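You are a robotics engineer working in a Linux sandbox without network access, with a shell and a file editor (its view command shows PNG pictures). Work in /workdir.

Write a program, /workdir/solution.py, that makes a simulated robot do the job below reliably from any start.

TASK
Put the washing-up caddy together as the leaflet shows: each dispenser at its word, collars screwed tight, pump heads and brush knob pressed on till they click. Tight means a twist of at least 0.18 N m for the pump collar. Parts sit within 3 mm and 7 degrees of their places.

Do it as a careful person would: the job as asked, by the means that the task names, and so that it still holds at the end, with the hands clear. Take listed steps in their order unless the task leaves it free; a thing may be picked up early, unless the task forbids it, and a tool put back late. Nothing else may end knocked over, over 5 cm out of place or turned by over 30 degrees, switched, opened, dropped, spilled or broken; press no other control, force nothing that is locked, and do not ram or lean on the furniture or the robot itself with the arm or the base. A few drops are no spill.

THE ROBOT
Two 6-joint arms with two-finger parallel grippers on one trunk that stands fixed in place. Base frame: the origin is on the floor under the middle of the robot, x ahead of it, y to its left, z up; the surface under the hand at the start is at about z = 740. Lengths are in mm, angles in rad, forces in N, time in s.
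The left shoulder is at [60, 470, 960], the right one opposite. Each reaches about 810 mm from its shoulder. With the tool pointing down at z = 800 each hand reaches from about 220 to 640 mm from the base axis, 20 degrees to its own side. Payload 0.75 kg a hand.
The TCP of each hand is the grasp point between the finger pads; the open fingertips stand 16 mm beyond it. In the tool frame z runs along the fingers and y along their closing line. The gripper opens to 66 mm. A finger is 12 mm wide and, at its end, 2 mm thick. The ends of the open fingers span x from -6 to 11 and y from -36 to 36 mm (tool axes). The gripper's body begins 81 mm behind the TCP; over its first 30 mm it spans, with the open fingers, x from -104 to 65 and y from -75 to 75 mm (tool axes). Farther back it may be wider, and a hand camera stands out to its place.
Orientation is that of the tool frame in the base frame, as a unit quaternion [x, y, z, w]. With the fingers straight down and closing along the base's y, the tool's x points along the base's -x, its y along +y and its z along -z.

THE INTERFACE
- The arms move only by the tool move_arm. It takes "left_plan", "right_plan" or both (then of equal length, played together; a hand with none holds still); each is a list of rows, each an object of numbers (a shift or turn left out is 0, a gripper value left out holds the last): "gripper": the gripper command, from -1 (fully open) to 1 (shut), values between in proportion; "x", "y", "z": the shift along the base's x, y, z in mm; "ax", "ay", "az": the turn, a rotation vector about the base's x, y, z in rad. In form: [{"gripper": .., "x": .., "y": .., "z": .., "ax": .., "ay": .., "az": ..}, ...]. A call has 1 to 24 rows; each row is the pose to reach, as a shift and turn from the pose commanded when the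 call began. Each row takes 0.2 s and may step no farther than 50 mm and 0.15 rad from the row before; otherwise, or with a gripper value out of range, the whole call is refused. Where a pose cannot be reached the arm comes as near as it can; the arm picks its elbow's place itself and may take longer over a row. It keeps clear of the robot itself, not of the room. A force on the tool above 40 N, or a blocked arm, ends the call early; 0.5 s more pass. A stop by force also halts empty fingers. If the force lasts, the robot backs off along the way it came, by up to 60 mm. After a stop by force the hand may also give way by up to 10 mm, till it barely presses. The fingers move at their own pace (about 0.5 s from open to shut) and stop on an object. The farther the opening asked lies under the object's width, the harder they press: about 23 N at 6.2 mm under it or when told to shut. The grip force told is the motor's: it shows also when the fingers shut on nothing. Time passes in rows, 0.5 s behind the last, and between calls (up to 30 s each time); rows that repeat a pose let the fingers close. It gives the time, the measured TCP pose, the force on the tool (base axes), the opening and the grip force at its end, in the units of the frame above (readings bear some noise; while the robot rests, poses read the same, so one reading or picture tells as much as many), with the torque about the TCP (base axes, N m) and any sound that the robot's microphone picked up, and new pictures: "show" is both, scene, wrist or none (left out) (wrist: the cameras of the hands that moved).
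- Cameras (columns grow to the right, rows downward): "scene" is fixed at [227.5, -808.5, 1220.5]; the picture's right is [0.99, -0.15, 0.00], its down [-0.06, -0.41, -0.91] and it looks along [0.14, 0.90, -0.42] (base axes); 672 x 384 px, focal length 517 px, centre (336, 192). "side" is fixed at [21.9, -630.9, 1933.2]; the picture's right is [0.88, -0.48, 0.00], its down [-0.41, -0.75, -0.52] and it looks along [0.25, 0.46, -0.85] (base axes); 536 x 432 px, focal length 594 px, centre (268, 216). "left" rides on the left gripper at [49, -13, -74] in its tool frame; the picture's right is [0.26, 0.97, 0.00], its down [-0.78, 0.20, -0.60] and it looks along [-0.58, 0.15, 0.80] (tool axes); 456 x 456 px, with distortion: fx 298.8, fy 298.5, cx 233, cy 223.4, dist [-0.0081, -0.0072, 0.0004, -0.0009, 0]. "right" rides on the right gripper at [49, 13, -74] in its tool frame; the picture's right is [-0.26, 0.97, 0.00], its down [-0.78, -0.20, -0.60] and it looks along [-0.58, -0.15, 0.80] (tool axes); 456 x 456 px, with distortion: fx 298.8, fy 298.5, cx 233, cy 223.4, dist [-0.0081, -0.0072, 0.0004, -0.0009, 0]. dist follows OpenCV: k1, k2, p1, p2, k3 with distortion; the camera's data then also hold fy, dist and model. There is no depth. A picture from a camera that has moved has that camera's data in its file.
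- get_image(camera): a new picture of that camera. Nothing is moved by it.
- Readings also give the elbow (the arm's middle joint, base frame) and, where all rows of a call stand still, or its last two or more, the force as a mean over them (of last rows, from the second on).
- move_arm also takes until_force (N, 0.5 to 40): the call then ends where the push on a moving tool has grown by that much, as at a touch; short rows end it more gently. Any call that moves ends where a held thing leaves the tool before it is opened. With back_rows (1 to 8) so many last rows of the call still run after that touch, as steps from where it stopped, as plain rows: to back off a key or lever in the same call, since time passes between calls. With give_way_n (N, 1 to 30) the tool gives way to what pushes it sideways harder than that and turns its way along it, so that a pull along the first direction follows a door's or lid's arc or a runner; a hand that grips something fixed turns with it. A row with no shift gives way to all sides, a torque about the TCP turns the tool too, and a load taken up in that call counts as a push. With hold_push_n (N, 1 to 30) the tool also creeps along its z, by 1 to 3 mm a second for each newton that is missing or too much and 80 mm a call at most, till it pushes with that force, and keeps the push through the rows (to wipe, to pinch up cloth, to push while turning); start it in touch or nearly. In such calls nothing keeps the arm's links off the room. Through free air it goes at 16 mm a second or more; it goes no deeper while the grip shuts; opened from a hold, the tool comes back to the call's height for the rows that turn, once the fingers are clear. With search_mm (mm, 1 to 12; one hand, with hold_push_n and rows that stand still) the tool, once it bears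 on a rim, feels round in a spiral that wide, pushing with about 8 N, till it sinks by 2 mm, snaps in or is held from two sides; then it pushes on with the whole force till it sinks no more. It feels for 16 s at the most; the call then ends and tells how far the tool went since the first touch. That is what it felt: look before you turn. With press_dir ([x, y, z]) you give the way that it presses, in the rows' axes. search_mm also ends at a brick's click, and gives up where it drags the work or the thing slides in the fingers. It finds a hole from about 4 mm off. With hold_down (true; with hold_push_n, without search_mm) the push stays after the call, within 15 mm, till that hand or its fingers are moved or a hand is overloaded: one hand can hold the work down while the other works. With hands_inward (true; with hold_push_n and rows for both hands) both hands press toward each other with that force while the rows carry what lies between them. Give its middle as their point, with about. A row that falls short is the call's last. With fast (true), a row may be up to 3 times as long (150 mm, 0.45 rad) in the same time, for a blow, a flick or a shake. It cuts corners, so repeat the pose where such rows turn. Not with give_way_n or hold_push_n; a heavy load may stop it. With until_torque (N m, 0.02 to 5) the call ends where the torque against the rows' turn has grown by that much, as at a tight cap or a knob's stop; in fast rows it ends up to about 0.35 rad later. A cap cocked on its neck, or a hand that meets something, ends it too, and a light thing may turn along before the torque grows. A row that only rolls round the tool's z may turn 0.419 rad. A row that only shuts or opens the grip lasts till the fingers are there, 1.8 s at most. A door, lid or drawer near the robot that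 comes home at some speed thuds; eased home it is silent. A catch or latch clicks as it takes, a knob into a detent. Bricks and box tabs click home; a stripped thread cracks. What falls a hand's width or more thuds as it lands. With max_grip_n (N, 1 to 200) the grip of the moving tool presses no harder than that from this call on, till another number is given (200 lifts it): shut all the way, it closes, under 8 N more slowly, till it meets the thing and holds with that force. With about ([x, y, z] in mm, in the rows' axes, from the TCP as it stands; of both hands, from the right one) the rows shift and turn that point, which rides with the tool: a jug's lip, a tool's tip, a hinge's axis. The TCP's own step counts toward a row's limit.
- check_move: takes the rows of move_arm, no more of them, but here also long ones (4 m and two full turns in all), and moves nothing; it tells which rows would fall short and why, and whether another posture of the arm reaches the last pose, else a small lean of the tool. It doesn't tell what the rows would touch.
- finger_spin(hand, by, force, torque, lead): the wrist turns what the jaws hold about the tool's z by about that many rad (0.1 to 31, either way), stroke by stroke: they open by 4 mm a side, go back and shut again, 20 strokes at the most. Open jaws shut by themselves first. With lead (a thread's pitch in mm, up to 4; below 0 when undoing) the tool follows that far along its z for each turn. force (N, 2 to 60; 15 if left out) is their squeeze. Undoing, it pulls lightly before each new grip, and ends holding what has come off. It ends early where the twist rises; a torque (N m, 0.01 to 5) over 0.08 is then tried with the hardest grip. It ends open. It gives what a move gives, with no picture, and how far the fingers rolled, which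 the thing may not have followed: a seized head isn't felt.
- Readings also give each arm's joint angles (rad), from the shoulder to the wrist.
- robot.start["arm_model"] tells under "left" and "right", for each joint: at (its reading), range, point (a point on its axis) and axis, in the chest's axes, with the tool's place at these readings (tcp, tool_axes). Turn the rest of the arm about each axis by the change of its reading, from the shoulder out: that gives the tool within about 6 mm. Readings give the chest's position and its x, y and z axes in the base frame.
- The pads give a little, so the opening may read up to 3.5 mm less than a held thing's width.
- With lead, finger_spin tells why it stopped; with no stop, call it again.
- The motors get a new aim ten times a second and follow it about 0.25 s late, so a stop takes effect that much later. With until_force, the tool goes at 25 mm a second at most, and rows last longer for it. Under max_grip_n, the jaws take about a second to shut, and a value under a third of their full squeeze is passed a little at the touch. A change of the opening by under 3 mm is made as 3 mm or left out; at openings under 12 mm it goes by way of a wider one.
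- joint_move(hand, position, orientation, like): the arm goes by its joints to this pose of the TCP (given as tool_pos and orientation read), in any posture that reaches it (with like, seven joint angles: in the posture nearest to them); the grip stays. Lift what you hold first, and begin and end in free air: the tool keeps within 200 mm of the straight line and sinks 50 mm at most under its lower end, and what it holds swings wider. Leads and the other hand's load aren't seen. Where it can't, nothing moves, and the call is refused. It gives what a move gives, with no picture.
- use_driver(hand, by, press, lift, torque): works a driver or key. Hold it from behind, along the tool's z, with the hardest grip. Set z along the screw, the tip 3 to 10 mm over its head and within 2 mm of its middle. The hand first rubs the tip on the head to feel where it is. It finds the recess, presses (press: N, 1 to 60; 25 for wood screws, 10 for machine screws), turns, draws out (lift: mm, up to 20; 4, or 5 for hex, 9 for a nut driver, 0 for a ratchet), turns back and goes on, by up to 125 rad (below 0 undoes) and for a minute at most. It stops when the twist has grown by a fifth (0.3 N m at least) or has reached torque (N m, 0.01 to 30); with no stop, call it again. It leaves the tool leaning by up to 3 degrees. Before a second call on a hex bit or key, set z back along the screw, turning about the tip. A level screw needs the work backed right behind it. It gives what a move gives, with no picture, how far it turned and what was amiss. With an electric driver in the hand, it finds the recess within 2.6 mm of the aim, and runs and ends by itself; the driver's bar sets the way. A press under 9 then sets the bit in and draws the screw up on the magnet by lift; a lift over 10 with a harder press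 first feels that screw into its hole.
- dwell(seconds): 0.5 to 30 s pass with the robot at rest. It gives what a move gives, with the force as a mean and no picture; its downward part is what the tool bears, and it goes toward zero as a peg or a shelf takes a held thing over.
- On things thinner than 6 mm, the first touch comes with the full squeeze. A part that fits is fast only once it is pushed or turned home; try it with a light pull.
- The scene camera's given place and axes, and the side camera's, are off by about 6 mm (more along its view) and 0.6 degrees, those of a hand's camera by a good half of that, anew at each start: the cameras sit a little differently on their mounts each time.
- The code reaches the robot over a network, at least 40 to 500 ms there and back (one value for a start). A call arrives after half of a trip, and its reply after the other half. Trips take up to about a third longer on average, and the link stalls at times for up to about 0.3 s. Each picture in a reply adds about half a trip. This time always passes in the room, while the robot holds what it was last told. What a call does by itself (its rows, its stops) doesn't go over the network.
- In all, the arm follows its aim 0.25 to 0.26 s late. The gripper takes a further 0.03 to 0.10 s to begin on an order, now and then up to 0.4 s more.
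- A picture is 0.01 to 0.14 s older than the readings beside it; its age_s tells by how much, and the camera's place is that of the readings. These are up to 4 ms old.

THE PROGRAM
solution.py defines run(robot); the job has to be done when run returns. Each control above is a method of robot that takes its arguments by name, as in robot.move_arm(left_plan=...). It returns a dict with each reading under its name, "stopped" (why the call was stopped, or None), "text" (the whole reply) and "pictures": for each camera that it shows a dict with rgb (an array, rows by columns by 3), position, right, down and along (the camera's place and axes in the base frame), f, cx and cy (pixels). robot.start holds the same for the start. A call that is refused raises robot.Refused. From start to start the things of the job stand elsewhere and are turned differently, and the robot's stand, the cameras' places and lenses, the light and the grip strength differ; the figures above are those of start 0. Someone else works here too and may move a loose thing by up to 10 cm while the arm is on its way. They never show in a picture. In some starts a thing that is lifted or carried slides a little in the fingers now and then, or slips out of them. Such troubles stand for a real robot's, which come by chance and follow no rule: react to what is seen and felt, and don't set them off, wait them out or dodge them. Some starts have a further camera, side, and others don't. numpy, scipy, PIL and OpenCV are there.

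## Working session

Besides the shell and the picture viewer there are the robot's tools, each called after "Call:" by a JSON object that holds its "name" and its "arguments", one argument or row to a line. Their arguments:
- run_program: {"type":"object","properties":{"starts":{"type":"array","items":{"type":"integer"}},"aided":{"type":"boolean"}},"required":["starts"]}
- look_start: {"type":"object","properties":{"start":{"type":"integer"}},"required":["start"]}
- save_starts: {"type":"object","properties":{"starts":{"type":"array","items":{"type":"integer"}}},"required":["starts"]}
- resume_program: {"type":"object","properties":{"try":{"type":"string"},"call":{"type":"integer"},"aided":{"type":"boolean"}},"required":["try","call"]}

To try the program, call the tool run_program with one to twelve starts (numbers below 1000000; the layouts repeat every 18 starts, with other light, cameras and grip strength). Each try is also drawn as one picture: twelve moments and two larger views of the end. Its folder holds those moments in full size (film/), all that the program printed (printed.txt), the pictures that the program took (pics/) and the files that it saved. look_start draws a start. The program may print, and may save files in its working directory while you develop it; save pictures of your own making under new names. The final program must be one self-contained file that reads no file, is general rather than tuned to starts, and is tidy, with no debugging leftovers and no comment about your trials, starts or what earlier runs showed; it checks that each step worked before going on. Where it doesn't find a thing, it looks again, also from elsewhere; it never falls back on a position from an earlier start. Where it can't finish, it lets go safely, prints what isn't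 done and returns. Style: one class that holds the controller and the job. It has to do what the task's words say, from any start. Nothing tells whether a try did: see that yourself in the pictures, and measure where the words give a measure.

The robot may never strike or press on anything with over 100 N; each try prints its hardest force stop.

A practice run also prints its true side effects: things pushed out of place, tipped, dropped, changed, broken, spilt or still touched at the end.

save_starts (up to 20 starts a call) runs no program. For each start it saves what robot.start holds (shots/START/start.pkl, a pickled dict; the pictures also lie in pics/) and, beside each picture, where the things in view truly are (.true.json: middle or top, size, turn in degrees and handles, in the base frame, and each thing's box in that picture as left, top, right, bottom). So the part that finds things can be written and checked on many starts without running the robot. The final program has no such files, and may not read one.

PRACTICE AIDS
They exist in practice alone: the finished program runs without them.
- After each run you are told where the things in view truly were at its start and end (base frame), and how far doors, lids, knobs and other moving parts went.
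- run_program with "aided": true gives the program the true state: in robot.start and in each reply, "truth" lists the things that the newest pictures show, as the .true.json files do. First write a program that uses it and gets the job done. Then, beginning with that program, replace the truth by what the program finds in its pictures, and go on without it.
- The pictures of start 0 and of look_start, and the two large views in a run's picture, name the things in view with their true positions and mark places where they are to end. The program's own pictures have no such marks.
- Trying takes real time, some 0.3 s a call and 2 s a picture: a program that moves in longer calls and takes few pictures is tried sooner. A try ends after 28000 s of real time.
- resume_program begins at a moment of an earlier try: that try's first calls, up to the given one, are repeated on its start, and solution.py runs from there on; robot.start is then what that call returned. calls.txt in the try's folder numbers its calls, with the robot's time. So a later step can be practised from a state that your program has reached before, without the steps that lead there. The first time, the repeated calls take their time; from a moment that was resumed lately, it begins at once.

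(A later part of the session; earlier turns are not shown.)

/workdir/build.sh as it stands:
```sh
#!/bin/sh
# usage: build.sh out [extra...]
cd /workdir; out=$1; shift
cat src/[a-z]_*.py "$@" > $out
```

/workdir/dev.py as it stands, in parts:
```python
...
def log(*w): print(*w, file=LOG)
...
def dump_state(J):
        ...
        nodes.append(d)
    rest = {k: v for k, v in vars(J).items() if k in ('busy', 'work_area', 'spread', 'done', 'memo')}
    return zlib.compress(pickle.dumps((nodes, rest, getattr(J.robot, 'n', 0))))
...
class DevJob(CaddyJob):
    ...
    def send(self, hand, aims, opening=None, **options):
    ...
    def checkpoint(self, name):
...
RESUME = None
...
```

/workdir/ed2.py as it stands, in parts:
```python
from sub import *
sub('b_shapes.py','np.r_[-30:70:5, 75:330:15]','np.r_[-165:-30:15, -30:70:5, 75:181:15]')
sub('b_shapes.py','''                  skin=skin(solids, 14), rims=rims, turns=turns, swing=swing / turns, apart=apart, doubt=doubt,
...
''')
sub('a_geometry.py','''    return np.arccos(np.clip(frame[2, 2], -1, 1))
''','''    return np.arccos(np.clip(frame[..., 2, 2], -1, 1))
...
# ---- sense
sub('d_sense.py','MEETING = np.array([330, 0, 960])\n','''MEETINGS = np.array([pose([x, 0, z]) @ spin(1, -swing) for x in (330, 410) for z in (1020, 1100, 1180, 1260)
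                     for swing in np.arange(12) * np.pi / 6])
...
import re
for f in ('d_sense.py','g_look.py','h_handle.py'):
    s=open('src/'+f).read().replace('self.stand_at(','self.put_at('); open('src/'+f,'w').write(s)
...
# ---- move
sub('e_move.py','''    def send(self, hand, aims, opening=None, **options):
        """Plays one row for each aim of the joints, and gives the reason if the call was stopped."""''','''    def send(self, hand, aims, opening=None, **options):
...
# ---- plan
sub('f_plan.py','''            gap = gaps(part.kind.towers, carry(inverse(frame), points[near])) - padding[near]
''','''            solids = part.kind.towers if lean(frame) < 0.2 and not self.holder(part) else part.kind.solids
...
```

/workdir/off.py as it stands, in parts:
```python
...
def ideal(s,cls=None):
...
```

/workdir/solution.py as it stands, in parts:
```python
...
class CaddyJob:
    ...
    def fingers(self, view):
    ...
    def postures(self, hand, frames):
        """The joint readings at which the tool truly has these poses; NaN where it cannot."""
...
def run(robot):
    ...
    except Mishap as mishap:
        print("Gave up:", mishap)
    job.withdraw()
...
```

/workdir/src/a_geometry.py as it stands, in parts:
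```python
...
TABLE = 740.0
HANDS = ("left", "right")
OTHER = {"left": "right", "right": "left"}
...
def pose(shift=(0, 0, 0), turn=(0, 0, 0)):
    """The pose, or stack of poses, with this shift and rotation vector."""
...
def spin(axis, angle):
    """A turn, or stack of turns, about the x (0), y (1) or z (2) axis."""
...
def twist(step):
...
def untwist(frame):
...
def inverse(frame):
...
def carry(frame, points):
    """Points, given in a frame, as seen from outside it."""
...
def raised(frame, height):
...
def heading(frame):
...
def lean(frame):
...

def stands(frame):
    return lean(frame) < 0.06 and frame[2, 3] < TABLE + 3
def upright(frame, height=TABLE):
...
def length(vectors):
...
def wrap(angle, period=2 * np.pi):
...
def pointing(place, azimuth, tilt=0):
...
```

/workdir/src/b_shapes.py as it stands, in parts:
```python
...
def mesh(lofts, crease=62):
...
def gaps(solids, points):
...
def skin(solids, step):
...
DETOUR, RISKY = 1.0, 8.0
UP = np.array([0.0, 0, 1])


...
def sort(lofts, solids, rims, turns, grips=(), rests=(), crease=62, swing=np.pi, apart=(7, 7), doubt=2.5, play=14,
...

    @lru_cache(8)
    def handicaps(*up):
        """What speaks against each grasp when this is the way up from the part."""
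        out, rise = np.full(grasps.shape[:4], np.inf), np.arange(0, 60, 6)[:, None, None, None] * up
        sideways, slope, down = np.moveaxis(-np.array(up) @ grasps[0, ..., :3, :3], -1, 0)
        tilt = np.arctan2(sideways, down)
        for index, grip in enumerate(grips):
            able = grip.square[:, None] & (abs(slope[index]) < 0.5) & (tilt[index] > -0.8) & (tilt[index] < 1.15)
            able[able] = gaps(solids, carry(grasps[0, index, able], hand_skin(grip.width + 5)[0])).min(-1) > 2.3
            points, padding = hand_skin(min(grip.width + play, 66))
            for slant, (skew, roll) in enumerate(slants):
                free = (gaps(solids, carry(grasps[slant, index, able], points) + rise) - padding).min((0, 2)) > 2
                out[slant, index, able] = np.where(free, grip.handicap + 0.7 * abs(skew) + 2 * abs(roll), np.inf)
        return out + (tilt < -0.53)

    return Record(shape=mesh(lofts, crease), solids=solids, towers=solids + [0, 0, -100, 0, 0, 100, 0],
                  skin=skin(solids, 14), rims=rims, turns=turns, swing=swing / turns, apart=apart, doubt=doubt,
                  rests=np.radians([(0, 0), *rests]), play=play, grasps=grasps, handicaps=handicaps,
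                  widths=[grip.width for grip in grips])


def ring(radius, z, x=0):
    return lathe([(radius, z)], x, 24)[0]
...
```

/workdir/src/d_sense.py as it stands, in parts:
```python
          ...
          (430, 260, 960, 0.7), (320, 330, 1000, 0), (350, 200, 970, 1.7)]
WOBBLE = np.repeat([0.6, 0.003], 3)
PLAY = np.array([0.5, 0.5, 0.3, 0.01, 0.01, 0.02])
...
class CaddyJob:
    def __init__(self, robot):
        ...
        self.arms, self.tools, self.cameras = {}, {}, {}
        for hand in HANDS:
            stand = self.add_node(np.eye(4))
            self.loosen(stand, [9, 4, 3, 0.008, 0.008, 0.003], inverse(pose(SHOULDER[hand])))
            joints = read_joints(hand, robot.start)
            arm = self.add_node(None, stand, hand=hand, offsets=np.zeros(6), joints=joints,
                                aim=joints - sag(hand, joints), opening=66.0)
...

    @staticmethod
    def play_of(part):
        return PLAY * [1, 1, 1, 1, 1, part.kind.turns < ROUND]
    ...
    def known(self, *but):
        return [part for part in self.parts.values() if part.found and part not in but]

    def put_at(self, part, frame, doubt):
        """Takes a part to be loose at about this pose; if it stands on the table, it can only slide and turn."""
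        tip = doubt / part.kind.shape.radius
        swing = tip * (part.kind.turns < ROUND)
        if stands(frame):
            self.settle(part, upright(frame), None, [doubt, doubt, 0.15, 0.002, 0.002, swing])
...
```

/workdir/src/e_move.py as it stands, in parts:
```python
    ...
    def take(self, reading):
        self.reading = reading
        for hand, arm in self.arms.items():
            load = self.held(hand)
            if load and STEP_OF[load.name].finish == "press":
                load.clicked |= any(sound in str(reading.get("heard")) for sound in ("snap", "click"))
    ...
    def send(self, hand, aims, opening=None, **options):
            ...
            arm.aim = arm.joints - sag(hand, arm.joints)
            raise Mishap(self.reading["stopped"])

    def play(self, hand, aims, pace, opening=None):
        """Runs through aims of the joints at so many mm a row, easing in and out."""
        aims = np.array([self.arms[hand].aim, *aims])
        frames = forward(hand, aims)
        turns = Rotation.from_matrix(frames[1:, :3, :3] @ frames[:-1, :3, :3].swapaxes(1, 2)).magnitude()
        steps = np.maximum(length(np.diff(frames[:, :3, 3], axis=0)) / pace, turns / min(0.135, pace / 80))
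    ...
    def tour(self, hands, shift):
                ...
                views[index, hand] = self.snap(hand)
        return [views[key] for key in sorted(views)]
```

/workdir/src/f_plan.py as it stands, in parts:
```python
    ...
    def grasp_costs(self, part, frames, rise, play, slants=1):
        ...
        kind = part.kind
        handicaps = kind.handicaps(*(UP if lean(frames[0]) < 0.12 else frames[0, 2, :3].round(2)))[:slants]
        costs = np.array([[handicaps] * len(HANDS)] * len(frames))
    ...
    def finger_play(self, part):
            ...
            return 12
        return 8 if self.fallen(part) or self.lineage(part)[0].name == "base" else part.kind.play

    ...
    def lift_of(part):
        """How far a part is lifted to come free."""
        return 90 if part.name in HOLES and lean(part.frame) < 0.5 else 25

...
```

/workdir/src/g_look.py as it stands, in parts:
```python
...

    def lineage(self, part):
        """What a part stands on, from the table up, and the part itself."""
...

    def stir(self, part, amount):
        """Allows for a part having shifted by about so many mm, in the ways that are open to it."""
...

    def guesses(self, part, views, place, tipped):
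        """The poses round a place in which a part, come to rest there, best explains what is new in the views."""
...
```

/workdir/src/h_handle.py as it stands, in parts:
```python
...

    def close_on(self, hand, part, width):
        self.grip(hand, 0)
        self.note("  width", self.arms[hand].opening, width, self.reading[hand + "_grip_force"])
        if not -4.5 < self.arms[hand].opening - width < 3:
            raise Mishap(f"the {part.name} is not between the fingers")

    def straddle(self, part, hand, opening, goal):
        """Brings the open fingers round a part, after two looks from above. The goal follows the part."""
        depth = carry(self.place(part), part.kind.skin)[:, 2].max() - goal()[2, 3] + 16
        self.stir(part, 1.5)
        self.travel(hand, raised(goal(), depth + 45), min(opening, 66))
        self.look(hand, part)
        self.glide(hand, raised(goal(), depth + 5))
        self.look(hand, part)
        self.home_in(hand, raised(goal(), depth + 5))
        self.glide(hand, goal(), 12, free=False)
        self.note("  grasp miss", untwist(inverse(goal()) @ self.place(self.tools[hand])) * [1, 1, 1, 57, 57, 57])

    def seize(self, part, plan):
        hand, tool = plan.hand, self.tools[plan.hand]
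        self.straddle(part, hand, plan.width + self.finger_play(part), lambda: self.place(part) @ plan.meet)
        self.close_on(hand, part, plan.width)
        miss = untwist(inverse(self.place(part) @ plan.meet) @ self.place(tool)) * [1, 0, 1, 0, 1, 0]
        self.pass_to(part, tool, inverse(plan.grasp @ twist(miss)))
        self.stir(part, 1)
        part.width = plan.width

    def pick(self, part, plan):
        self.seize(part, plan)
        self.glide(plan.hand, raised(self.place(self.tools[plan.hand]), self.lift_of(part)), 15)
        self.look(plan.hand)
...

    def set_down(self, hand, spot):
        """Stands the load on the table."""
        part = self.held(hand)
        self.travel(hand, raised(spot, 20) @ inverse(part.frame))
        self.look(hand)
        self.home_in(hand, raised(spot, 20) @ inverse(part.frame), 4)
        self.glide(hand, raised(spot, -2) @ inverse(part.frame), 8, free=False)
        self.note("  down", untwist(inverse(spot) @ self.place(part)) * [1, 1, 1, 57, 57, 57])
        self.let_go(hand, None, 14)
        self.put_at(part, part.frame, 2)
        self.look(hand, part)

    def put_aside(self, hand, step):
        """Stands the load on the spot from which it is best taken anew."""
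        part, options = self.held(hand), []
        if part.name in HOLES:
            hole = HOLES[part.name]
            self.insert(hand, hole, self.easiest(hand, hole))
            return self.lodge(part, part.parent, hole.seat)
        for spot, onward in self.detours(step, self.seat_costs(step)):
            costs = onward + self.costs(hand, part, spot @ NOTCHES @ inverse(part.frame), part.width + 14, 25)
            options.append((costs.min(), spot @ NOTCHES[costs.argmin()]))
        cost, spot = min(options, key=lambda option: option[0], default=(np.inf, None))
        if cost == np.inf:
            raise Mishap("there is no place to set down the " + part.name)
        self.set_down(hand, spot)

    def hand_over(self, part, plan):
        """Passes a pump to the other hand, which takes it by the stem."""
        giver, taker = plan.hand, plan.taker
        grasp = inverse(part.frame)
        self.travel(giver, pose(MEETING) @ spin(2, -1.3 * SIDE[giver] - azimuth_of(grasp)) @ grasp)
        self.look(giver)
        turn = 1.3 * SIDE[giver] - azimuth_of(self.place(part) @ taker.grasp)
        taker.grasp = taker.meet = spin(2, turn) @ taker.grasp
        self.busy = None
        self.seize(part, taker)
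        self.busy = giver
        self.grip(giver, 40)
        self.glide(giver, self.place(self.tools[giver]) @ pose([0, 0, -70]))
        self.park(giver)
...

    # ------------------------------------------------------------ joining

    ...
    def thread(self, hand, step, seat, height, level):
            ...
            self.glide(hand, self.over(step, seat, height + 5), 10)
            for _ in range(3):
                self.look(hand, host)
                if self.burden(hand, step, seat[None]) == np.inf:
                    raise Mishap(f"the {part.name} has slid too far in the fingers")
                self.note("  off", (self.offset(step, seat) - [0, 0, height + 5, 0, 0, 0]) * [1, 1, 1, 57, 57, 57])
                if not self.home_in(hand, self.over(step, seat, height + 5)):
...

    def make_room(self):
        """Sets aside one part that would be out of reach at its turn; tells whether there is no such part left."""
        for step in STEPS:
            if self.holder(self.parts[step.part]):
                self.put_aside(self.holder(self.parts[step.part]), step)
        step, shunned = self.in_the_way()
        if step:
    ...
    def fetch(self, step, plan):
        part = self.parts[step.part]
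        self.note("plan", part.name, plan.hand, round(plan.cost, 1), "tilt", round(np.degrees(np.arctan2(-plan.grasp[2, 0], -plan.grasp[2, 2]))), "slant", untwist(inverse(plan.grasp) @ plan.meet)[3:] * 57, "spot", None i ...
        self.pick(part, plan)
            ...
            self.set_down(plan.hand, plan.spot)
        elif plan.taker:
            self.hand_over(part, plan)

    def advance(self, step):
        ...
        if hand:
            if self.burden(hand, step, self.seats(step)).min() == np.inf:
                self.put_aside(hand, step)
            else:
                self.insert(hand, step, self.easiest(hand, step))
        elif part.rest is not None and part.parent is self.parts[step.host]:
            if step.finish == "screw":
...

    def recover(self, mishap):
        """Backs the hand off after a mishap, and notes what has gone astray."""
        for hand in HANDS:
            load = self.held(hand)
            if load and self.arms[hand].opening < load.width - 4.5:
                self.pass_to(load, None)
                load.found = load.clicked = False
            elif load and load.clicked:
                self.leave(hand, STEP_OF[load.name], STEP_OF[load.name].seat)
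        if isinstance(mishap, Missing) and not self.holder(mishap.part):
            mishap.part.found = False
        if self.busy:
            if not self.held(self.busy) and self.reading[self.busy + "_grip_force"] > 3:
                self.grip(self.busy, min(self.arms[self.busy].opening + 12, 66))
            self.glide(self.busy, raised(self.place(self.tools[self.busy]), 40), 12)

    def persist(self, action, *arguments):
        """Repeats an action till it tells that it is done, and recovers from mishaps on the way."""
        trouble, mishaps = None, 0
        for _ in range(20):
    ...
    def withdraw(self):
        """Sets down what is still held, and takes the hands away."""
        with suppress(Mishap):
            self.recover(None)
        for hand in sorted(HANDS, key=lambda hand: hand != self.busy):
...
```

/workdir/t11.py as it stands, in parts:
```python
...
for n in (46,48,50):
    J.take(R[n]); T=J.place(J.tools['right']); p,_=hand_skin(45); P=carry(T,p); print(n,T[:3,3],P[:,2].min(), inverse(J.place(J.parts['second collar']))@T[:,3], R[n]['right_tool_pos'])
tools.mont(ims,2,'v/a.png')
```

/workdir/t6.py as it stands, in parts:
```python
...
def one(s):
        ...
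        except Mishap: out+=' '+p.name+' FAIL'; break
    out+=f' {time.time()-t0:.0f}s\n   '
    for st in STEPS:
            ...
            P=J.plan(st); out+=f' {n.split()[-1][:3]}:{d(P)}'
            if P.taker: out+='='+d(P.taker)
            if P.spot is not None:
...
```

```bash
cd /workdir && cat > ed4.py <<'E'
from sub import *
between('g_look.py','    def guesses(',None,'''    def guesses(self, part, views, place):
        """Poses round a place that best explain what is new in the views: first lying, then also leaning."""
        shape, bulk = part.kind.shape, skin(part.kind.solids, 7)
        sights = [(unexplained(view, self.screens(view)), self.place(self.cameras[view.hand], view)) for view in views]
        heights = relief(np.concatenate([carry(self.place(other), other.kind.shape.quads)
                                         for other in self.known() if not self.holder(other)]))
        cells = np.mgrid[-129:130:3, -129:130:3].reshape(2, -1).T
        cells = cells[length(cells) < 130] + place[:2]
        for tipped in (False, True)[:len(part.kind.rests)]:
            guesses, promise = [], np.zeros(len(cells))
            for attitude in self.attitudes(part.kind, tipped) @ pose(-shape.middle):
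                middles = np.c_[cells, landings(heights, carry(attitude, bulk), cells)]
                anchor = np.r_[place[:2], np.median(middles[:, 2])]
                scores = sum(votes(*sight, shape, pose(anchor) @ attitude, middles - anchor) for sight in sights)
                guesses.append((scores.max(), pose(middles[scores.argmax()]) @ attitude))
                promise = np.maximum(promise, scores)
            yield [frame for _, frame in sorted(guesses, key=lambda guess: -guess[0])[:30]]
            cells = cells[promise >= np.quantile(promise, 0.85)]

    def find_near(self, part, views, place):
        """Searches the views for a part round a place, however it may lie, and tells whether it is there."""
        seats = [self.place(self.parts[step.host]) @ raised(step.seat, 3) @ turn
                 for step in (STEP_OF.get(part.name), HOLES.get(part.name)) if step
                 for turn in NOTCHES[:ROUND // part.kind.turns:2]]
        trials = [self.judge(part, seat, views, 4) for seat in seats if length(seat[:2, 3] - place[:2]) < 130]
        for frames in self.guesses(part, views, place):
            trials += [self.judge(part, frame, views, 3) for frame in frames]
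            if max(trial.score for trial in trials) > 0.6:
                break
        return self.accept(part, trials, views, 2, 0.33)

    def search(self, part):
        """Finds a part anew: first round the place where it was, then all over the table."""
        was = self.place(part)
        place = carry(was, part.kind.shape.middle)
        views = self.circle(place)
        if part.parent and sum(bool(self.recognise(view, part, (), (6,), 0.5)) for view in views) > 1:
            part.found = True
            return
        if not self.find_near(part, views, place):
            views = self.tour([hand for hand in HANDS if not self.held(hand)], self.random.uniform(-20, 20, 3))
            if not any(self.find_near(part, views, tile) for tile in TILES[np.argsort(length(TILES - place[:2]))]):
                raise Mishap(f"the {part.name} is nowhere to be seen")
        step = STEP_OF.get(part.name)
        if step:
            was = self.place(self.parts[step.host]) @ step.seat
        if lean(part.frame) < 0.2:
            turn = heading(was) - heading(part.frame)
            self.put_at(part, part.frame @ spin(2, turn - wrap(turn, 2 * np.pi / part.kind.turns)), 2)
        if step and length(part.frame[:3, 3] - was[:3, 3]) < 12 and lean(part.frame) < 0.2:
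            self.pass_to(part, self.parts[step.host])
''')
sub('d_sense.py','WOBBLE =','TILES = np.array([(x, y) for x in (300, 470, 640) for y in range(-360, 361, 180)])\nWOBBLE =')
sub('d_sense.py','''        return [part for part in self.parts.values() if part.found and part not in but]
''','''        return [part for part in self.parts.values()
                if part not in but and all(node.found for node in self.lineage(part))]

    def lineage(self, part):
        """What a part stands on, from the table up, and the part itself."""
        return self.lineage(part.parent) + [part] if part in self.parts.values() else []
''')
between('g_look.py','    def lineage(','    def stir(','')
sub('e_move.py','''        return [views[key] for key in sorted(views)]''','''        views = [views[key] for key in sorted(views)]
        self.review(views, self.known())
        return views''')
sub('e_move.py','''        self.reading = reading
        for hand''','''        self.reading = reading
        for hand''')
sub('e_move.py','''            raise Mishap(self.reading["stopped"])
''','''            raise Mishap(self.reading["stopped"])
        if self.lost(hand):
            raise Mishap(f"the {self.held(hand).name} has slipped out")

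    def lost(self, hand):
        return self.held(hand) and self.arms[hand].opening < max(self.held(hand).width - 4.5, 0.5)
''')

# ---- handle
between('h_handle.py','    def close_on(','    def pick(','''    def close_on(self, hand, part, width):
        self.grip(hand, 0)
        self.note("  width", self.arms[hand].opening, width, self.reading[hand + "_grip_force"])
        if not max(width - 4.5, 0.5) < self.arms[hand].opening < width + 3:
            raise Mishap(f"the {part.name} is not between the fingers")

    def straddle(self, part, hand, opening, goal):
        """Brings the open fingers round a part, after two looks on the way. The goal follows the part."""
        alone = not self.holder(part)
        way = UP if alone else -goal()[:3, 2]
        depth = ((carry(self.place(part), part.kind.skin) - goal()[:3, 3]) @ way).max() + 21
        self.stir(part, 1.5)
        self.travel(hand, pose(way * (depth + (40 if alone else 90))) @ goal(), min(opening, 66), alone)
        self.look(hand, part)
        self.glide(hand, pose(way * depth) @ goal())
        self.look(hand, part)
        self.home_in(hand, pose(way * depth) @ goal())
        self.glide(hand, goal(), 12, free=False)
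        self.note("  grasp miss", untwist(inverse(goal()) @ self.place(self.tools[hand])) * [1, 1, 1, 57, 57, 57])

    def seize(self, part, plan):
        hand, tool = plan.hand, self.tools[plan.hand]
        self.straddle(part, hand, plan.width + self.finger_play(part), lambda: self.place(part) @ plan.meet)
        self.close_on(hand, part, plan.width)
        miss = untwist(inverse(self.place(part) @ plan.meet) @ self.place(tool)) * [1, 0, 1, 0, 1, 0]
        self.pass_to(part, tool, inverse(plan.grasp @ twist(miss)))
        self.stir(part, 1)
        part.width = plan.width

''')
sub('h_handle.py','''        self.seize(part, plan)
        self.glide(plan.hand, raised(self.place(self.tools[plan.hand]), self.lift_of(part)), 15)''','''        lift = self.lift_of(part)
        self.seize(part, plan)
        self.glide(plan.hand, raised(self.place(self.tools[plan.hand]), lift), 15)''')
sub('f_plan.py','''    @staticmethod
    def lift_of(part):''','''    def lift_of(self, part):''')
sub('f_plan.py','lean(part.frame) < 0.5 else 25','lean(self.place(part)) < 0.5 else 25')
between('h_handle.py','    def set_down(','    # ------------------------------------------------------------ joining','''    def set_down(self, hand, spot):
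        """Puts the load on the table; if it is not upright, it has to be found anew."""
        part = self.held(hand)
        self.travel(hand, raised(spot, 20) @ inverse(part.frame))
        self.look(hand)
        self.home_in(hand, raised(spot, 20) @ inverse(part.frame), 4)
        self.glide(hand, raised(spot, -2) @ inverse(part.frame), 8, free=False)
        self.note("  down", untwist(inverse(spot) @ self.place(part)) * [1, 1, 1, 57, 57, 57])
        self.let_go(hand, None, 14)
        part.found = stands(spot)
        if part.found:
            self.put_at(part, upright(part.frame), 2)
            self.look(hand, part)

    def put_aside(self, hand, step):
        """Stands the load where it is best taken anew, and tells whether that could be done."""
        part, options = self.held(hand), []
        if part.name in HOLES:
            hole = HOLES[part.name]
            if self.burden(hand, hole, self.seats(hole)).min() == np.inf:
                return False
            self.insert(hand, hole, self.easiest(hand, hole))
            self.lodge(part, part.parent, hole.seat)
            return True
        for spot, onward in self.detours(step, self.seat_costs(step)):
            costs = onward + self.costs(hand, part, spot @ NOTCHES @ inverse(part.frame), part.width + 14, 25)
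            options.append((costs.min(), spot @ NOTCHES[costs.argmin()]))
        cost, spot = min(options, key=lambda option: option[0], default=(np.inf, None))
        if cost < np.inf:
            self.set_down(hand, spot)
        return cost < np.inf

    def lay_down(self, hand):
        """Lays the load on a free spot, as nearly upright as the hand can."""
        part, options = self.held(hand), []
        frames = (NOTCHES[:, None] @ pointing([0, 0, 0], 0, np.linspace(-0.7, 1.1, 13))).reshape(-1, 4, 4) @ part.frame
        lowest = carry(frames, part.kind.skin)[..., 2].min(1)
        frames = pose(-np.c_[carry(frames, part.kind.shape.middle[None])[:, 0, :2], lowest]) @ frames
        for spot in self.spots(part, ()):
            costs = self.costs(hand, part, spot @ frames @ inverse(part.frame), part.width + 14, 25) + 6 * lean(frames)
            costs[self.clearance(carry(spot @ frames, part.kind.skin), np.zeros(1), part) < 4] = np.inf
            options.append((costs.min(), spot @ frames[costs.argmin()]))
        cost, spot = min(options, key=lambda option: option[0], default=(np.inf, None))
        if cost == np.inf:
            raise Mishap("there is no place to put down the " + part.name)
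        self.set_down(hand, spot)

    def hand_over(self, giver, step):
        """Passes the load to the other hand, and tells whether that could be done."""
        part, taker = self.held(giver), OTHER[giver]
        given = Record(hand=giver, grasp=inverse(part.frame), width=part.width)
        taken = self.plan_meeting(part, given, self.seat_costs(step))
        self.note("  meeting", round(taken.cost, 1), taken.spot is not None and (taken.spot[:3, 3], (taken.spot @ given.grasp)[:3, 2], (taken.spot @ taken.grasp)[:3, 2]), taken.grasp[:3, 2])
        if taken.cost == np.inf:
            return False
        self.travel(giver, taken.spot @ given.grasp)
        self.look(giver)
        self.seize(part, taken)
        self.grip(giver, min(given.width + 14, 66))
        self.glide(giver, self.place(self.tools[giver]) @ pose([0, 0, -100]))
        self.park(giver)
        self.look(taker)
        return True

''')
sub('h_handle.py','''                self.put_aside(self.holder(self.parts[step.part]), step)
''','''                self.get_rid(self.holder(self.parts[step.part]))
''')
sub('h_handle.py','''    def make_room(''','''    def get_rid(self, hand):
        if not self.put_aside(hand, STEP_OF[self.held(hand).name]):
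            self.lay_down(hand)

    def make_room(''')
between('h_handle.py','''        for step in STEPS:
            if self.holder(''','        step, shunned =','''        for hand in HANDS:
            if self.held(hand):
                self.get_rid(hand)
                return False
''')
sub('h_handle.py','''"taker", plan.taker and plan.taker.hand)''','''"relay", plan.relay)''')
sub('h_handle.py','''        elif plan.taker:
            self.hand_over(part, plan)''','''        elif plan.relay:
            self.hand_over(plan.hand, step)''')
sub('h_handle.py','''            if self.burden(hand, step, self.seats(step)).min() == np.inf:
                self.put_aside(hand, step)
            else:
                self.insert(hand, step, self.easiest(hand, step))
''','''            if self.burden(hand, step, self.seats(step)).min() < np.inf:
                self.insert(hand, step, self.easiest(hand, step))
            elif not (self.put_aside(hand, step) or self.hand_over(hand, step)):
                self.lay_down(hand)
''')
between('h_handle.py','    def recover(','    def persist(','''    def recover(self, mishap):
        """Backs the hand off after a mishap, and notes what has gone astray."""
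        for hand in HANDS:
            load = self.held(hand)
            if self.lost(hand):
                self.pass_to(load, None)
                load.found = load.clicked = False
            elif load and load.clicked:
                self.leave(hand, STEP_OF[load.name], STEP_OF[load.name].seat)
        if isinstance(mishap, Missing) and not self.holder(mishap.part):
            mishap.part.found = False
        hand = self.busy
        if hand and hand not in self.parked:
            tool, meeting = self.place(self.tools[hand]), OTHER[hand] not in self.parked
            if not self.held(hand) and self.reading[hand + "_grip_force"] > 3:
                self.grip(hand, min(self.arms[hand].opening + 12, 66))
            self.glide(hand, tool @ pose([0, 0, -80]) if meeting else raised(tool, 40), 12)

''')
between('h_handle.py','''            load = self.held(hand)
            for _ in range(3):''','''            with suppress(Mishap):
                self.park(hand)''','''            for _ in range(3):
                with suppress(Mishap):
                    if self.held(hand):
                        self.get_rid(hand)
''')
sub('/workdir/dev.py',"('busy', 'work_area', 'spread', 'done', 'memo')","('busy', 'parked', 'work_area', 'spread', 'done', 'memo')")
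sub('/workdir/t6.py',"if P.taker: out+='='+d(P.taker)","if P.relay: out+='='+d(J.plan_meeting(p,P,J.seat_costs(st)))")
E
python ed4.py && export OMP_NUM_THREADS=1 OPENBLAS_NUM_THREADS=1 && time python t6.py "[0,3,5,8,13,17]"
```

```text
multiprocessing.pool.RemoteTraceback: 
"""
Traceback (most recent call last):
  File "/workdir/t6.py", line 22, in one
    P=J.plan(st); out+=f' {n.split()[-1][:3]}:{d(P)}'
                                               ~^^^
  File "/workdir/t6.py", line 4, in d
    t=np.degrees(np.arctan2(-P.grasp[2,0],-P.grasp[2,2])); sk=np.degrees(wrap(azimuth_of(P.meet)-azimuth_of(P.grasp)))
                                                                              ^^^^^^^^^^
NameError: name 'azimuth_of' is not defined
"""

The above exception was the direct cause of the following exception:

Traceback (most recent call last):
  File "/workdir/t6.py", line 33, in <module>
    for o in Pool(2).imap(one,eval(sys.argv[1]) if sys.argv[1:] else range(18)): print(o,flush=True)
             ~~~~~~~~~~~~^^^^^^^^^^^^^^^^^^^^^^^^^^^^^^^^^^^^^^^^^^^^^^^^^^^^^^
NameError: name 'azimuth_of' is not defined

real	0m10.770s
user	0m16.721s
sys	0m2.875s
```

```bash
cd /workdir && echo "def azimuth_of(tool): return np.arctan2(-tool[0, 1], tool[1, 1])" >> off.py && export OMP_NUM_THREADS=1 OPENBLAS_NUM_THREADS=1 && time python t6.py "[0,3,5,8,13,17]"; grep -h "^plan.*pump" runs/030_*/log.txt | cut -c1-100
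```

```text
 0 tidy: 10s
    dis:l5(0.2) dis:l15(0.5) pum:r55(3.4) pum:r40(2.0) col:l5(0.9)[l0/150] col:l20(1.3)[l20/90] hea:l10(1.0) hea:r0>l20(2.8) gri:l50(4.4) pum:l0>r-30(5.0) soa:r-15(3.1) dis:r5(1.8) bru:r-10(1.6) kno:r20(1.5) 36s
 3 tidy: 9s
    dis:l20(0.5) dis:l30(1.1) pum:r35(1.4) pum:r20(0.8) col:l20(1.4)[l25/90] col:r15(1.2)[r25/120] hea:r0>l20(3.0) hea:r15(1.1) gri:l0>r10(2.2) pum:r-30s-30R(7.7) soa:r5(2.5) dis:r0(1.4) bru:r0(1.1) kno:r10(0.3) 23s
 5 tidy: 2s
    dis:r35(1.5) dis:l35(1.3) pum:r5(0.1) pum:r10(0.2) col:r0(0.7)[r0/150] col:r10(1.0)[r0/150] hea:r5(0.7) hea:r0(0.6) gri:l40(2.0) pum:l-30(4.3) soa:r-15s15(4.4) dis:r-10>l10(3.3) bru:r20(2.3) kno:r20(0.9) 9s
 8 tidy: soap:l35s-30(7.5) 8s
    dis:l5(0.1) dis:l15(0.3) pum:r55(3.5) pum:r40(1.9) col:l5(0.8)[l0/150] col:l15(1.1)[l20/120] hea:r0>l5(2.6) hea:r15>l15(3.6) gri:l50(4.0) pum:l5>l-30(5.0) soa:r-15(2.9) dis:r0(1.7) bru:r5(1.3) kno:r30(1.2) 35s
13 tidy: knob:l40(4.3) 5s
    dis:l5(0.2) dis:l20(0.5) pum:r50(3.0) pum:r40(1.8) col:l5(0.9)[l0/150] col:l20(1.4)[l20/90] hea:l5(1.9) hea:r0>l20(3.0) gri:l-5>r50(4.6) pum:l35(4.7) soa:r-15(3.0) dis:r5(1.7) bru:r5(1.4) kno:r10(0.2) 23s
17 tidy: (pump block?) 4s
    dis:l5(0.0) dis:l5(0.1) pum:r60=l30(4.6) pum:r55(3.4) col:l0(0.7)[l0/150] col:l-5(0.9)[l0/150] hea:l5(0.7) hea:l5(0.6) gri:l-5(2.4) pum:l-30s15R(7.3) soa:r5>l5(4.0) dis:r10(2.1) bru:r15(1.6) kno:l30(1.4) 24s
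plan first pump right 3.4 tilt 55 slant [-0. -0. -0.] spot None taker left
plan second pump right 3.4 tilt 55 slant [-0.  0. -0.] spot None taker left
plan first pump right 3.1 tilt 50 slant [ 0.  0. -0.] spot None taker None
plan second pump right 1.8 tilt 40 slant [ 0. -0.  0.] spot None taker None
plan first pump right 1.4 tilt 35 slant [-0.  0.  0.] spot None taker None
plan second pump right 0.7 tilt 25 slant [0. 0. 0.] spot None taker None
plan first pump right 3.4 tilt 55 slant [ 0. -0. -0.] spot None taker None
plan second pump right 2.0 tilt 40 slant [-0.  0. -0.] spot None taker None
plan first pump right 3.5 tilt 55 slant [0. 0. 0.] spot None taker left
plan second pump right 2.3 tilt 45 slant [ 0. -0.  0.] spot None taker None
plan first pump right 0.4 tilt 15 slant [ 0.  0. -0.] spot None taker None
plan second pump right 1.0 tilt 25 slant [-0.  0. -0.] spot None taker None
plan first pump right 1.4 tilt 35 slant [0. 0. 0.] spot None taker None
plan second pump right 0.8 tilt 20 slant [ 0.  0. -0.] spot None taker None
plan first pump right 3.0 tilt 50 slant [0. 0. 0.] spot None taker None
plan second pump right 1.7 tilt 40 slant [-0.  0. -0.] spot None taker None
plan first pump right 3.4 tilt 55 slant [-0. -0. -0.] spot None taker left
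plan second pump right 3.4 tilt 55 slant [ 0. -0.  0.] spot None taker left
plan first pump right 3.2 tilt 50 slant [ 0.  0. -0.] spot None taker None
plan second pump right 1.7 tilt 40 slant [-0.  0. -0.] spot None taker None
plan first pump right 2.7 tilt 45 slant [ 0. -0. -0.] spot None taker None
plan second pump right 1.4 tilt 35 slant [0. 0. 0.] spot None taker None
plan first pump right 3.5 tilt 55 slant [-0. -0.  0.] spot None taker left
plan second pump right 3.4 tilt 55 slant [-0.  0. -0.] spot None taker left
real	1m24.856s
user	2m25.187s
sys	0m4.336s
```

```bash
cd /workdir && cat > t30.py <<'E'
from off import *
from multiprocessing import Pool
def d(P,F):
    T=F@P.grasp
    return f'{P.hand[0]}{np.degrees(np.arctan2(-T[2,0],-T[2,2])):.0f}/w{P.width:.0f}'
def one(a):
    s,i,ri=a; rnd=np.random.default_rng(hash(a)%2**32)
    J=ideal(s); t0=time.time()
    for n in J.parts:
        if not J.parts[n].found: J.put_at(J.parts[n],pose([700,-600,740]),1)
    for h in HOLES.values(): J.lodge(J.parts[h.part],J.parts[h.host],h.seat)
    for st in STEPS[:i]: J.lodge(J.parts[st.part],J.parts[st.host],st.seat); J.done.add(st.part)
    st=STEPS[i]; p=J.parts[st.part]; a0=J.place(p)[:3,3]; a1=(J.place(J.parts[st.host])@st.seat)[:3,3]
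    own,tip=p.kind.rests[ri]
    while 1:
        F=spin(2,rnd.uniform(0,6.3))@spin(1,tip)@spin(2,own)@pose(-p.kind.shape.middle); w=rnd.uniform()
        F=pose([*(a0*w+a1*(1-w))[:2]+rnd.normal(0,30,2),TABLE-carry(F,p.kind.skin)[:,2].min()])@F
        if J.clearance(carry(F,p.kind.skin),np.zeros(1),p)>4.5: break
    J.put_at(p,F,1); out=f'{s} {p.name} rest {np.degrees(p.kind.rests[ri]).round()} at {F[:2,3].round()} '
    try:
        P=J.plan(st); out+=d(P,F)
        if P.relay:
            Q=J.plan_meeting(p,P,J.seat_costs(st)); out+=f' = {d(Q,np.eye(4))} z{Q.spot[2,3]:.0f} ({Q.cost:.1f})'
        if P.spot is not None: out+=' > '+d(P,P.spot)
        out+=f' cost {P.cost:.1f}'
    except Mishap: out+=' FAIL'
    return out+f' {time.time()-t0:.0f}s'
seed=int(sys.argv[1]); r=np.random.default_rng(seed)
A=[(int(r.integers(17)),i,ri) for i in eval(sys.argv[2]) for ri in range(1,len(KINDS[PARTS[STEPS[i].part][0]].rests))]
for o in Pool(2).imap(one,A): print(o,flush=True)
E
export OMP_NUM_THREADS=1 OPENBLAS_NUM_THREADS=1 && time python t30.py 0 "range(14)"
```

```text
14 DISH dispenser rest [ 0. 90.] at [483. 347.] l0/w50 = r0/w24 z943 (8.7) cost 11.5 8s
10 HANDS dispenser rest [ 0. 90.] at [419. 370.] l0/w50 = r15/w24 z933 (0.9) cost 1.9 5s
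8 first pump rest [ 0. 85.] at [ 520. -172.] r-5/w12 = l15/w12 z999 (3.8) cost 7.5 7s
4 second pump rest [ 0. 85.] at [ 484. -251.] r-10/w16 = l45/w12 z997 (1.8) cost 3.5 5s
5 first collar rest [ 0. 90.] at [280.   4.] l0/w32 = r0/w32 z1007 (1.0) cost 2.1 4s
0 first collar rest [  0. 180.] at [360.  90.] r-30/w32 = l15/w32 z1020 (1.5) cost 5.0 4s
1 second collar rest [ 0. 90.] at [371. 215.] l-30/w32 cost 3.9 3s
0 second collar rest [  0. 180.] at [440. -46.] r-15/w32 = l30/w32 z1102 (1.9) cost 4.7 3s
2 first head rest [  0. 180.] at [443. 110.] r45/w21 = l-30/w44 z1002 (7.1) cost 11.4 17s
13 first head rest [11. 90.] at [377.  73.] r0/w44 = l15/w21 z1005 (1.7) cost 19.7 7s
11 first head rest [169.  90.] at [393. -58.] r0/w44 = l30/w21 z1006 (2.4) cost 18.7 5s
15 second head rest [  0. 180.] at [586. -87.] r30/w44 = l30/w21 z1019 (2.2) cost 10.1 5s
8 second head rest [11. 90.] at [ 514. -154.] r-15/w44 = l-30/w21 z1009 (1.6) cost 18.8 5s
10 second head rest [169.  90.] at [421.  62.] l-15/w44 = r30/w21 z1009 (4.5) cost 21.6 7s
16 grid rest [  0. 116.] at [450. 237.]  FAIL 0s
12 grid rest [90. 90.] at [597. 159.] l-30/w10 cost 3.3 5s
10 pumice rest [ 0. 90.] at [613. 281.] l0/w54 = r45/w25 z979 (4.9) cost 6.4 9s
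9 pumice rest [90. 90.] at [547. 215.] l-15/w54 = r-30/w25 z989 (3.7) cost 5.0 12s
9 soap rest [ 0. 90.] at [595. -66.]  FAIL 0s
15 soap rest [90. 90.] at [ 501. -230.] r60/w25 cost 5.1 9s
4 dish rest [ 0. 90.] at [ 437. -241.] r-15/w56 = l0/w56 z1004 (8.8) cost 10.3 5s
13 dish rest [  0. 180.] at [ 411. -129.] l45/w56 = r15/w56 z1012 (2.5) cost 7.6 5s
11 brush rest [ 0. 88.] at [ 398. -238.] r-28/w44 cost 3.4 9s
0 brush rest [  0. 143.] at [ 447. -208.] r54/w44 = l0/w44 z992 (11.1) cost 16.9 7s
6 knob rest [ 0. 76.] at [ 561. -208.] r-11/w32 cost 4.0 8s
14 knob rest [ 0. 90.] at [639. -36.]  FAIL 4s
9 knob rest [  0. 180.] at [584.  14.]  FAIL 1s
real	1m20.721s
user	2m29.954s
sys	0m6.737s
```

```bash
cd /workdir && cat > ed5.py <<'E'
from sub import *
between('b_shapes.py','    @lru_cache(8)\n    def handicaps','    return Record(shape=mesh(lofts, crease)','''    @lru_cache(8)
    def handicaps(*up):
        """What speaks against each grasp when this is the way up from the part.

        The hand comes straight down to an upright part, and else along its fingers.
        """
        out, erect = np.full(grasps.shape[:4], np.inf), up[2] == 1
        sideways, slope, down = np.moveaxis(-np.array(up) @ grasps[0, ..., :3, :3], -1, 0)
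        tilt = np.arctan2(sideways, down)
        for index, grip in enumerate(grips):
            able = grip.square[:, None] & (abs(slope[index]) < 0.5) & (tilt[index] > -0.8) & (tilt[index] < 1.15)
            able[able] = gaps(solids, carry(grasps[0, index, able], hand_skin(grip.width + 5)[0])).min(-1) > 2.3
            points, padding = hand_skin(min(grip.width + (play if erect else 10), 66))
            for slant, (skew, roll) in enumerate(slants if erect else slants[:1]):
                tools = grasps[slant, index, able]
                way = np.arange(0, 60, 6)[:, None, None, None] * (UP if erect else -tools[:, None, :3, 2])
                free = gaps(solids, carry(tools, points[padding == 0]) + way).min((0, 2)) > 2
                free &= (gaps(solids, carry(tools, points)) - padding).min(1) > 2
                out[slant, index, able] = np.where(free, grip.handicap + 0.7 * abs(skew) + 2 * abs(roll), np.inf)
        return out + (tilt < -0.53)

''')
sub('a_geometry.py','def stands(frame):','''def way_up(frame):
    """The room's z as seen from a frame, rounded."""
    return frame[2, :3].round(2) if lean(frame) > 0.12 else UP


def stands(frame):''')
sub('a_geometry.py','HANDS =','UP = np.array([0.0, 0, 1])\nHANDS =')
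sub('b_shapes.py','UP = np.array([0.0, 0, 1])\n','')
sub('f_plan.py','(*(UP if lean(frames[0]) < 0.12 else frames[0, 2, :3].round(2)))','(*way_up(frames[0]))')
sub('f_plan.py','''        return 8 if self.fallen(part) or self.lineage(part)[0].name == "base" else part.kind.play''','''        return 10 if self.fallen(part) else 8 if self.lineage(part)[0].name == "base" else part.kind.play''')
sub('h_handle.py','way = UP if alone else','way = UP if alone and way_up(self.place(part)) is UP else')
E
python ed5.py && cat > x6.py <<'E'
SEED = None
class DevJob(DevJob):
    def screw(self, step):
        pass
    def insert(self, hand, step, seat):
        part = self.parts[step.part]
        if step.part in self.memo['drop'] and step is STEP_OF[step.part]:
            self.memo['drop'].remove(step.part)
            rnd = np.random.default_rng(self.memo['seed'] + len(self.memo['drop']))
            here, goal = self.place(self.tools[hand]), self.over(step, seat, step.mouths[0][0] + 30)
            for _ in range(200):
                if rnd.uniform() < 0.35:
                    f = pose(np.r_[rnd.normal(0, 12, 2), rnd.uniform(0, 30)]) @ goal @ spin(1, rnd.normal(0, 0.2))
                else:
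                    w = rnd.uniform(0, 0.8)
                    f = here.copy(); f[:3, 3] = here[:3, 3] * (1 - w) + goal[:3, 3] * w + [0, 0, rnd.uniform(40, 120)]
                    f = f @ spin(1, rnd.uniform(-1.2, 1.2)) @ spin(0, rnd.normal(0, 0.3))
                q = self.postures(hand, f)
                if not np.isnan(q).any() and self.clearance(*self.hand_points(hand, q, 66, part), part) > 18: break
            self.travel(hand, f)
            log('DROP', step.part, self.place(part)[:3, 3], 'lean', np.degrees(lean(self.place(part))))
            try:
                self.send(hand, [self.arms[hand].aim] * 4, 66)
            finally:
                self.grip(hand, 0)
        return CaddyJob.insert(self, hand, step, seat)
    def search(self, part):
        self.checkpoint('search ' + part.name)
        CaddyJob.search(self, part)
        f = self.place(part)
        T = [t for r in self.robot.calls[-8:] for t in r.get('truth') or [] if length(t['centre'] - carry(f, part.kind.shape.middle)) < 30]
        log('FOUND', part.name, carry(f, part.kind.shape.middle), 'lean', round(np.degrees(lean(f))), 'parent', part.parent and getattr(part.parent, 'name', 'tool'), {(t['name'], *t['centre'], t['tilt']) for t in T})
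def experiment(J):
    if not RESUME:
        seed = int(abs(J.reading['left_tool_pos'][0] * 10 + J.reading['right_tool_pos'][1] * 1000))
        J.memo = dict(seed=seed, drop=[s.part for s in STEPS[seed % 3::3]])
        J.survey(); J.checkpoint('survey')
        J.persist(J.make_room); J.checkpoint('room')
    for step in STEPS:
        if step.part not in J.done and step.host in J.done | {'base'} and J.memo['drop'] + [p for p in J.parts.values() if not p.found or J.fallen(p) or J.holder(p)]:
            try:
                J.persist(J.advance, step); J.checkpoint(step.part)
            except Mishap as m:
                print('Gave up:', m); log('GAVE UP', m)
                J.withdraw()
                p = J.parts[step.part]
                if not p.found: J.put_at(p, pose([900, 900, TABLE]), 1)
    J.withdraw()
E
export OMP_NUM_THREADS=1 OPENBLAS_NUM_THREADS=1 && python t30.py 1 "[6,8,8,8,9,10,13]"; ./build.sh solution.py dev.py xc.py x6.py; python -m pyflakes solution.py 2>/dev/null | head
```

```text
8 first head rest [  0. 180.] at [398.  27.] r30/w21 = l15/w21 z1092 (4.7) cost 7.6 9s
8 first head rest [11. 90.] at [415. -12.] r0/w44 = l15/w21 z1005 (1.6) cost 19.6 7s
12 first head rest [169.  90.] at [289.  -9.] l0/w44 = r0/w21 z1006 (1.7) cost 19.2 7s
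16 grid rest [  0. 116.] at [450. 237.] l0/w6 = r60/w10 z996 (2.5) cost 8.3 6s
0 grid rest [90. 90.] at [643. 315.] l-25/w10 cost 4.8 7s
2 grid rest [  0. 116.] at [421. 297.] l-15/w6 = r0/w10 z978 (8.2) cost 14.5 6s
13 grid rest [90. 90.] at [407. 151.] l-30/w10 > l60/w10 cost 7.4 6s
16 grid rest [  0. 116.] at [450. 237.] l0/w6 = r60/w10 z996 (2.5) cost 8.3 5s
4 grid rest [90. 90.] at [426. 113.] r-45/w10 > r45/w10 cost 7.8 6s
5 pumice rest [ 0. 90.] at [547. 129.] l15/w54 = r-30/w25 z980 (3.0) cost 4.5 9s
14 pumice rest [90. 90.] at [600. 349.] l15/w54 = r0/w25 z979 (8.5) cost 9.8 10s
7 soap rest [ 0. 90.] at [ 458. -293.] r0/w54 = l45/w25 z979 (4.0) cost 5.3 9s
4 soap rest [90. 90.] at [ 621. -217.] r-30/w25 cost 7.6 10s
14 knob rest [ 0. 76.] at [ 595. -154.] r-16/w32 cost 5.3 3s
4 knob rest [ 0. 90.] at [ 442. -141.] r-25/w32 cost 3.7 3s
6 knob rest [  0. 180.] at [ 603. -171.] r15/w32 = l-15/w32 z1176 (9.4) cost 12.5 5s
```

Call:
{"name": "run_program", "arguments": {
  "starts": [1,4,6,9],
  "aided": true
}}

```text
start 1: the program ran to its end; ended at 2136 s after 853 calls; force stops 0; side effects: none; picture: runs/031_start1/film.png
truly, at the start (base frame, mm): caddy base middle [433.0, 110.0, 760.0], turned -90.0 degrees; dish soap dispenser middle [408.0, 480.0, 794.0], turned -128.0 degrees; soap pump middle [475.0, -186.0, 819.0], turned -85.0 degrees; hand soap dispenser middle [349.0, 366.0, 794.0], turned 68.0 degrees; soap pump middle [535.0, -181.0, 819.0], turned -85.0 degrees; drain grid middle [566.0, 195.0, 768.0], turned -85.0 degrees; pumice block middle [348.0, 108.0, 767.0], turned 3.0 degrees; laundry soap bar middle [547.0, -89.0, 767.0], turned -111.0 degrees; brush dish middle [302.0, -85.0, 752.0], turned -47.0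 degrees; brush head middle [290.0, -174.0, 764.0], turned -172.0 degrees; pump collar middle [277.0, 317.0, 748.0], turned -32.0 degrees; pump head middle [287.0, 105.0, 750.0], turned 3.0 degrees; pump collar middle [276.0, 209.0, 748.0], turned 179.0 degrees; pump head middle [332.0, -10.0, 750.0], turned -114.0 degrees; brush knob middle [527.0, 38.0, 756.0], turned 69.0 degrees; filter spout middle [496.0, 576.0, 812.0], turned -90.0 degrees
truly, at the end (base frame, mm): caddy base middle [433.0, 110.0, 760.0], turned -90.0 degrees; dish soap dispenser middle [433.0, 218.0, 804.0], turned 180.0 degrees; soap pump middle [476.0, -186.0, 819.0], turned -85.0 degrees; hand soap dispenser middle [255.0, 22.0, 765.0], turned -72.0 degrees; soap pump middle [434.0, 217.0, 828.0], turned 15.0 degrees; drain grid middle [434.0, 75.0, 778.0], turned -90.0 degrees; pumice block middle [433.0, 94.0, 783.0], turned -90.0 degrees; laundry soap bar middle [434.0, 56.0, 783.0], turned 90.0 degrees; brush dish middle [433.0, 4.0, 762.0], turned -62.0 degrees; brush head middle [432.0, 4.0, 779.0], turned 129.0 degrees; pump collar middle [277.0, 317.0, 748.0], turned -32.0 degrees; pump head middle [287.0, 105.0, 750.0], turned 3.0 degrees; pump collar middle [286.0, 386.0, 748.0], turned 173.0 degrees; pump head middle [422.0, 217.0, 895.0], turned -91.0 degrees; brush knob middle [831.0, -665.0, 756.0], turned -39.0 degrees; filter spout middle [496.0, 576.0, 812.0], turned -90.0 degrees
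Gave up: the HANDS dispenser is not between the fingers
Gave up: there is no way to take the first collar
Gave up: the knob is nowhere to be seen

start 4: the program ran to its end; ended at 1396 s after 624 calls; force stops 0; side effects: none; picture: runs/031_start4/film.png
truly, at the start (base frame, mm): caddy base middle [518.0, -28.0, 760.0], turned -94.0 degrees; dish soap dispenser middle [503.0, 295.0, 794.0], turned 21.0 degrees; soap pump middle [494.0, -334.0, 819.0], turned -87.0 degrees; hand soap dispenser middle [490.0, 209.0, 794.0], turned 178.0 degrees; soap pump middle [554.0, -330.0, 819.0], turned -87.0 degrees; drain grid middle [337.0, 263.0, 768.0], turned -87.0 degrees; pumice block middle [408.0, 175.0, 767.0], turned -120.0 degrees; laundry soap bar middle [638.0, -339.0, 767.0], turned -158.0 degrees; brush dish middle [419.0, -222.0, 752.0], turned 109.0 degrees; brush head middle [389.0, -303.0, 764.0], turned -22.0 degrees; pump collar middle [380.0, 42.0, 748.0], turned 18.0 degrees; pump head middle [425.0, -119.0, 750.0], turned -165.0 degrees; pump collar middle [363.0, -37.0, 748.0], turned 89.0 degrees; pump head middle [303.0, -179.0, 750.0], turned 93.0 degrees; brush knob middle [538.0, -215.0, 756.0], turned 136.0 degrees; pump block middle [524.0, -332.0, 776.0], turned -87.0 degrees
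truly, at the end (base frame, mm): caddy base middle [518.0, -28.0, 760.0], turned -94.0 degrees; dish soap dispenser middle [524.0, 80.0, 804.0], turned -3.0 degrees; soap pump middle [521.0, 13.0, 828.0], turned 8.0 degrees; hand soap dispenser middle [521.0, 13.0, 804.0], turned 176.0 degrees; soap pump middle [524.0, 80.0, 828.0], turned -2.0 degrees; drain grid middle [516.0, -62.0, 778.0], turned -93.0 degrees; pumice block middle [517.0, -43.0, 783.0], turned 87.0 degrees; laundry soap bar middle [516.0, -81.0, 783.0], turned 85.0 degrees; brush dish middle [512.0, -134.0, 762.0], turned -91.0 degrees; brush head middle [389.0, -303.0, 764.0], turned -22.0 degrees; pump collar middle [521.0, 13.0, 862.0], turned 13.0 degrees; pump head middle [513.0, 80.0, 895.0], turned -93.0 degrees; pump collar middle [524.0, 80.0, 862.0], turned 115.0 degrees; pump head middle [510.0, 14.0, 895.0], turned -93.0 degrees; brush knob middle [538.0, -215.0, 756.0], turned 136.0 degrees; plate hoop middle [480.0, -695.0, 793.0], turned -90.0 degrees

start 6: the simulator could not run this start; take another

start 9: the program ran to its end; ended at 1782 s after 813 calls; force stops 1, the hardest at 42 N; side effects: none; picture: runs/031_start9/film.png
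truly, at the start (base frame, mm): caddy base middle [500.0, 12.0, 760.0], turned -98.0 degrees; dish soap dispenser middle [479.0, 322.0, 794.0], turned -156.0 degrees; soap pump middle [498.0, -234.0, 819.0], turned -119.0 degrees; hand soap dispenser middle [608.0, 140.0, 794.0], turned -86.0 degrees; soap pump middle [551.0, -263.0, 819.0], turned -119.0 degrees; drain grid middle [353.0, 360.0, 768.0], turned -84.0 degrees; pumice block middle [521.0, 212.0, 767.0], turned -108.0 degrees; laundry soap bar middle [627.0, -136.0, 767.0], turned 86.0 degrees; brush dish middle [374.0, -148.0, 752.0], turned 116.0 degrees; brush head middle [368.0, -257.0, 764.0], turned -94.0 degrees; pump collar middle [345.0, 137.0, 748.0], turned -145.0 degrees; pump head middle [334.0, -10.0, 750.0], turned -89.0 degrees; pump collar middle [376.0, 73.0, 748.0], turned -60.0 degrees; pump head middle [309.0, -70.0, 750.0], turned 102.0 degrees; brush knob middle [625.0, 25.0, 756.0], turned 45.0 degrees; pump block middle [524.0, -248.0, 776.0], turned -119.0 degrees
truly, at the end (base frame, mm): 
Gave up: there is no way to take the second collar
Gave up: the first head is not between the fingers
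```

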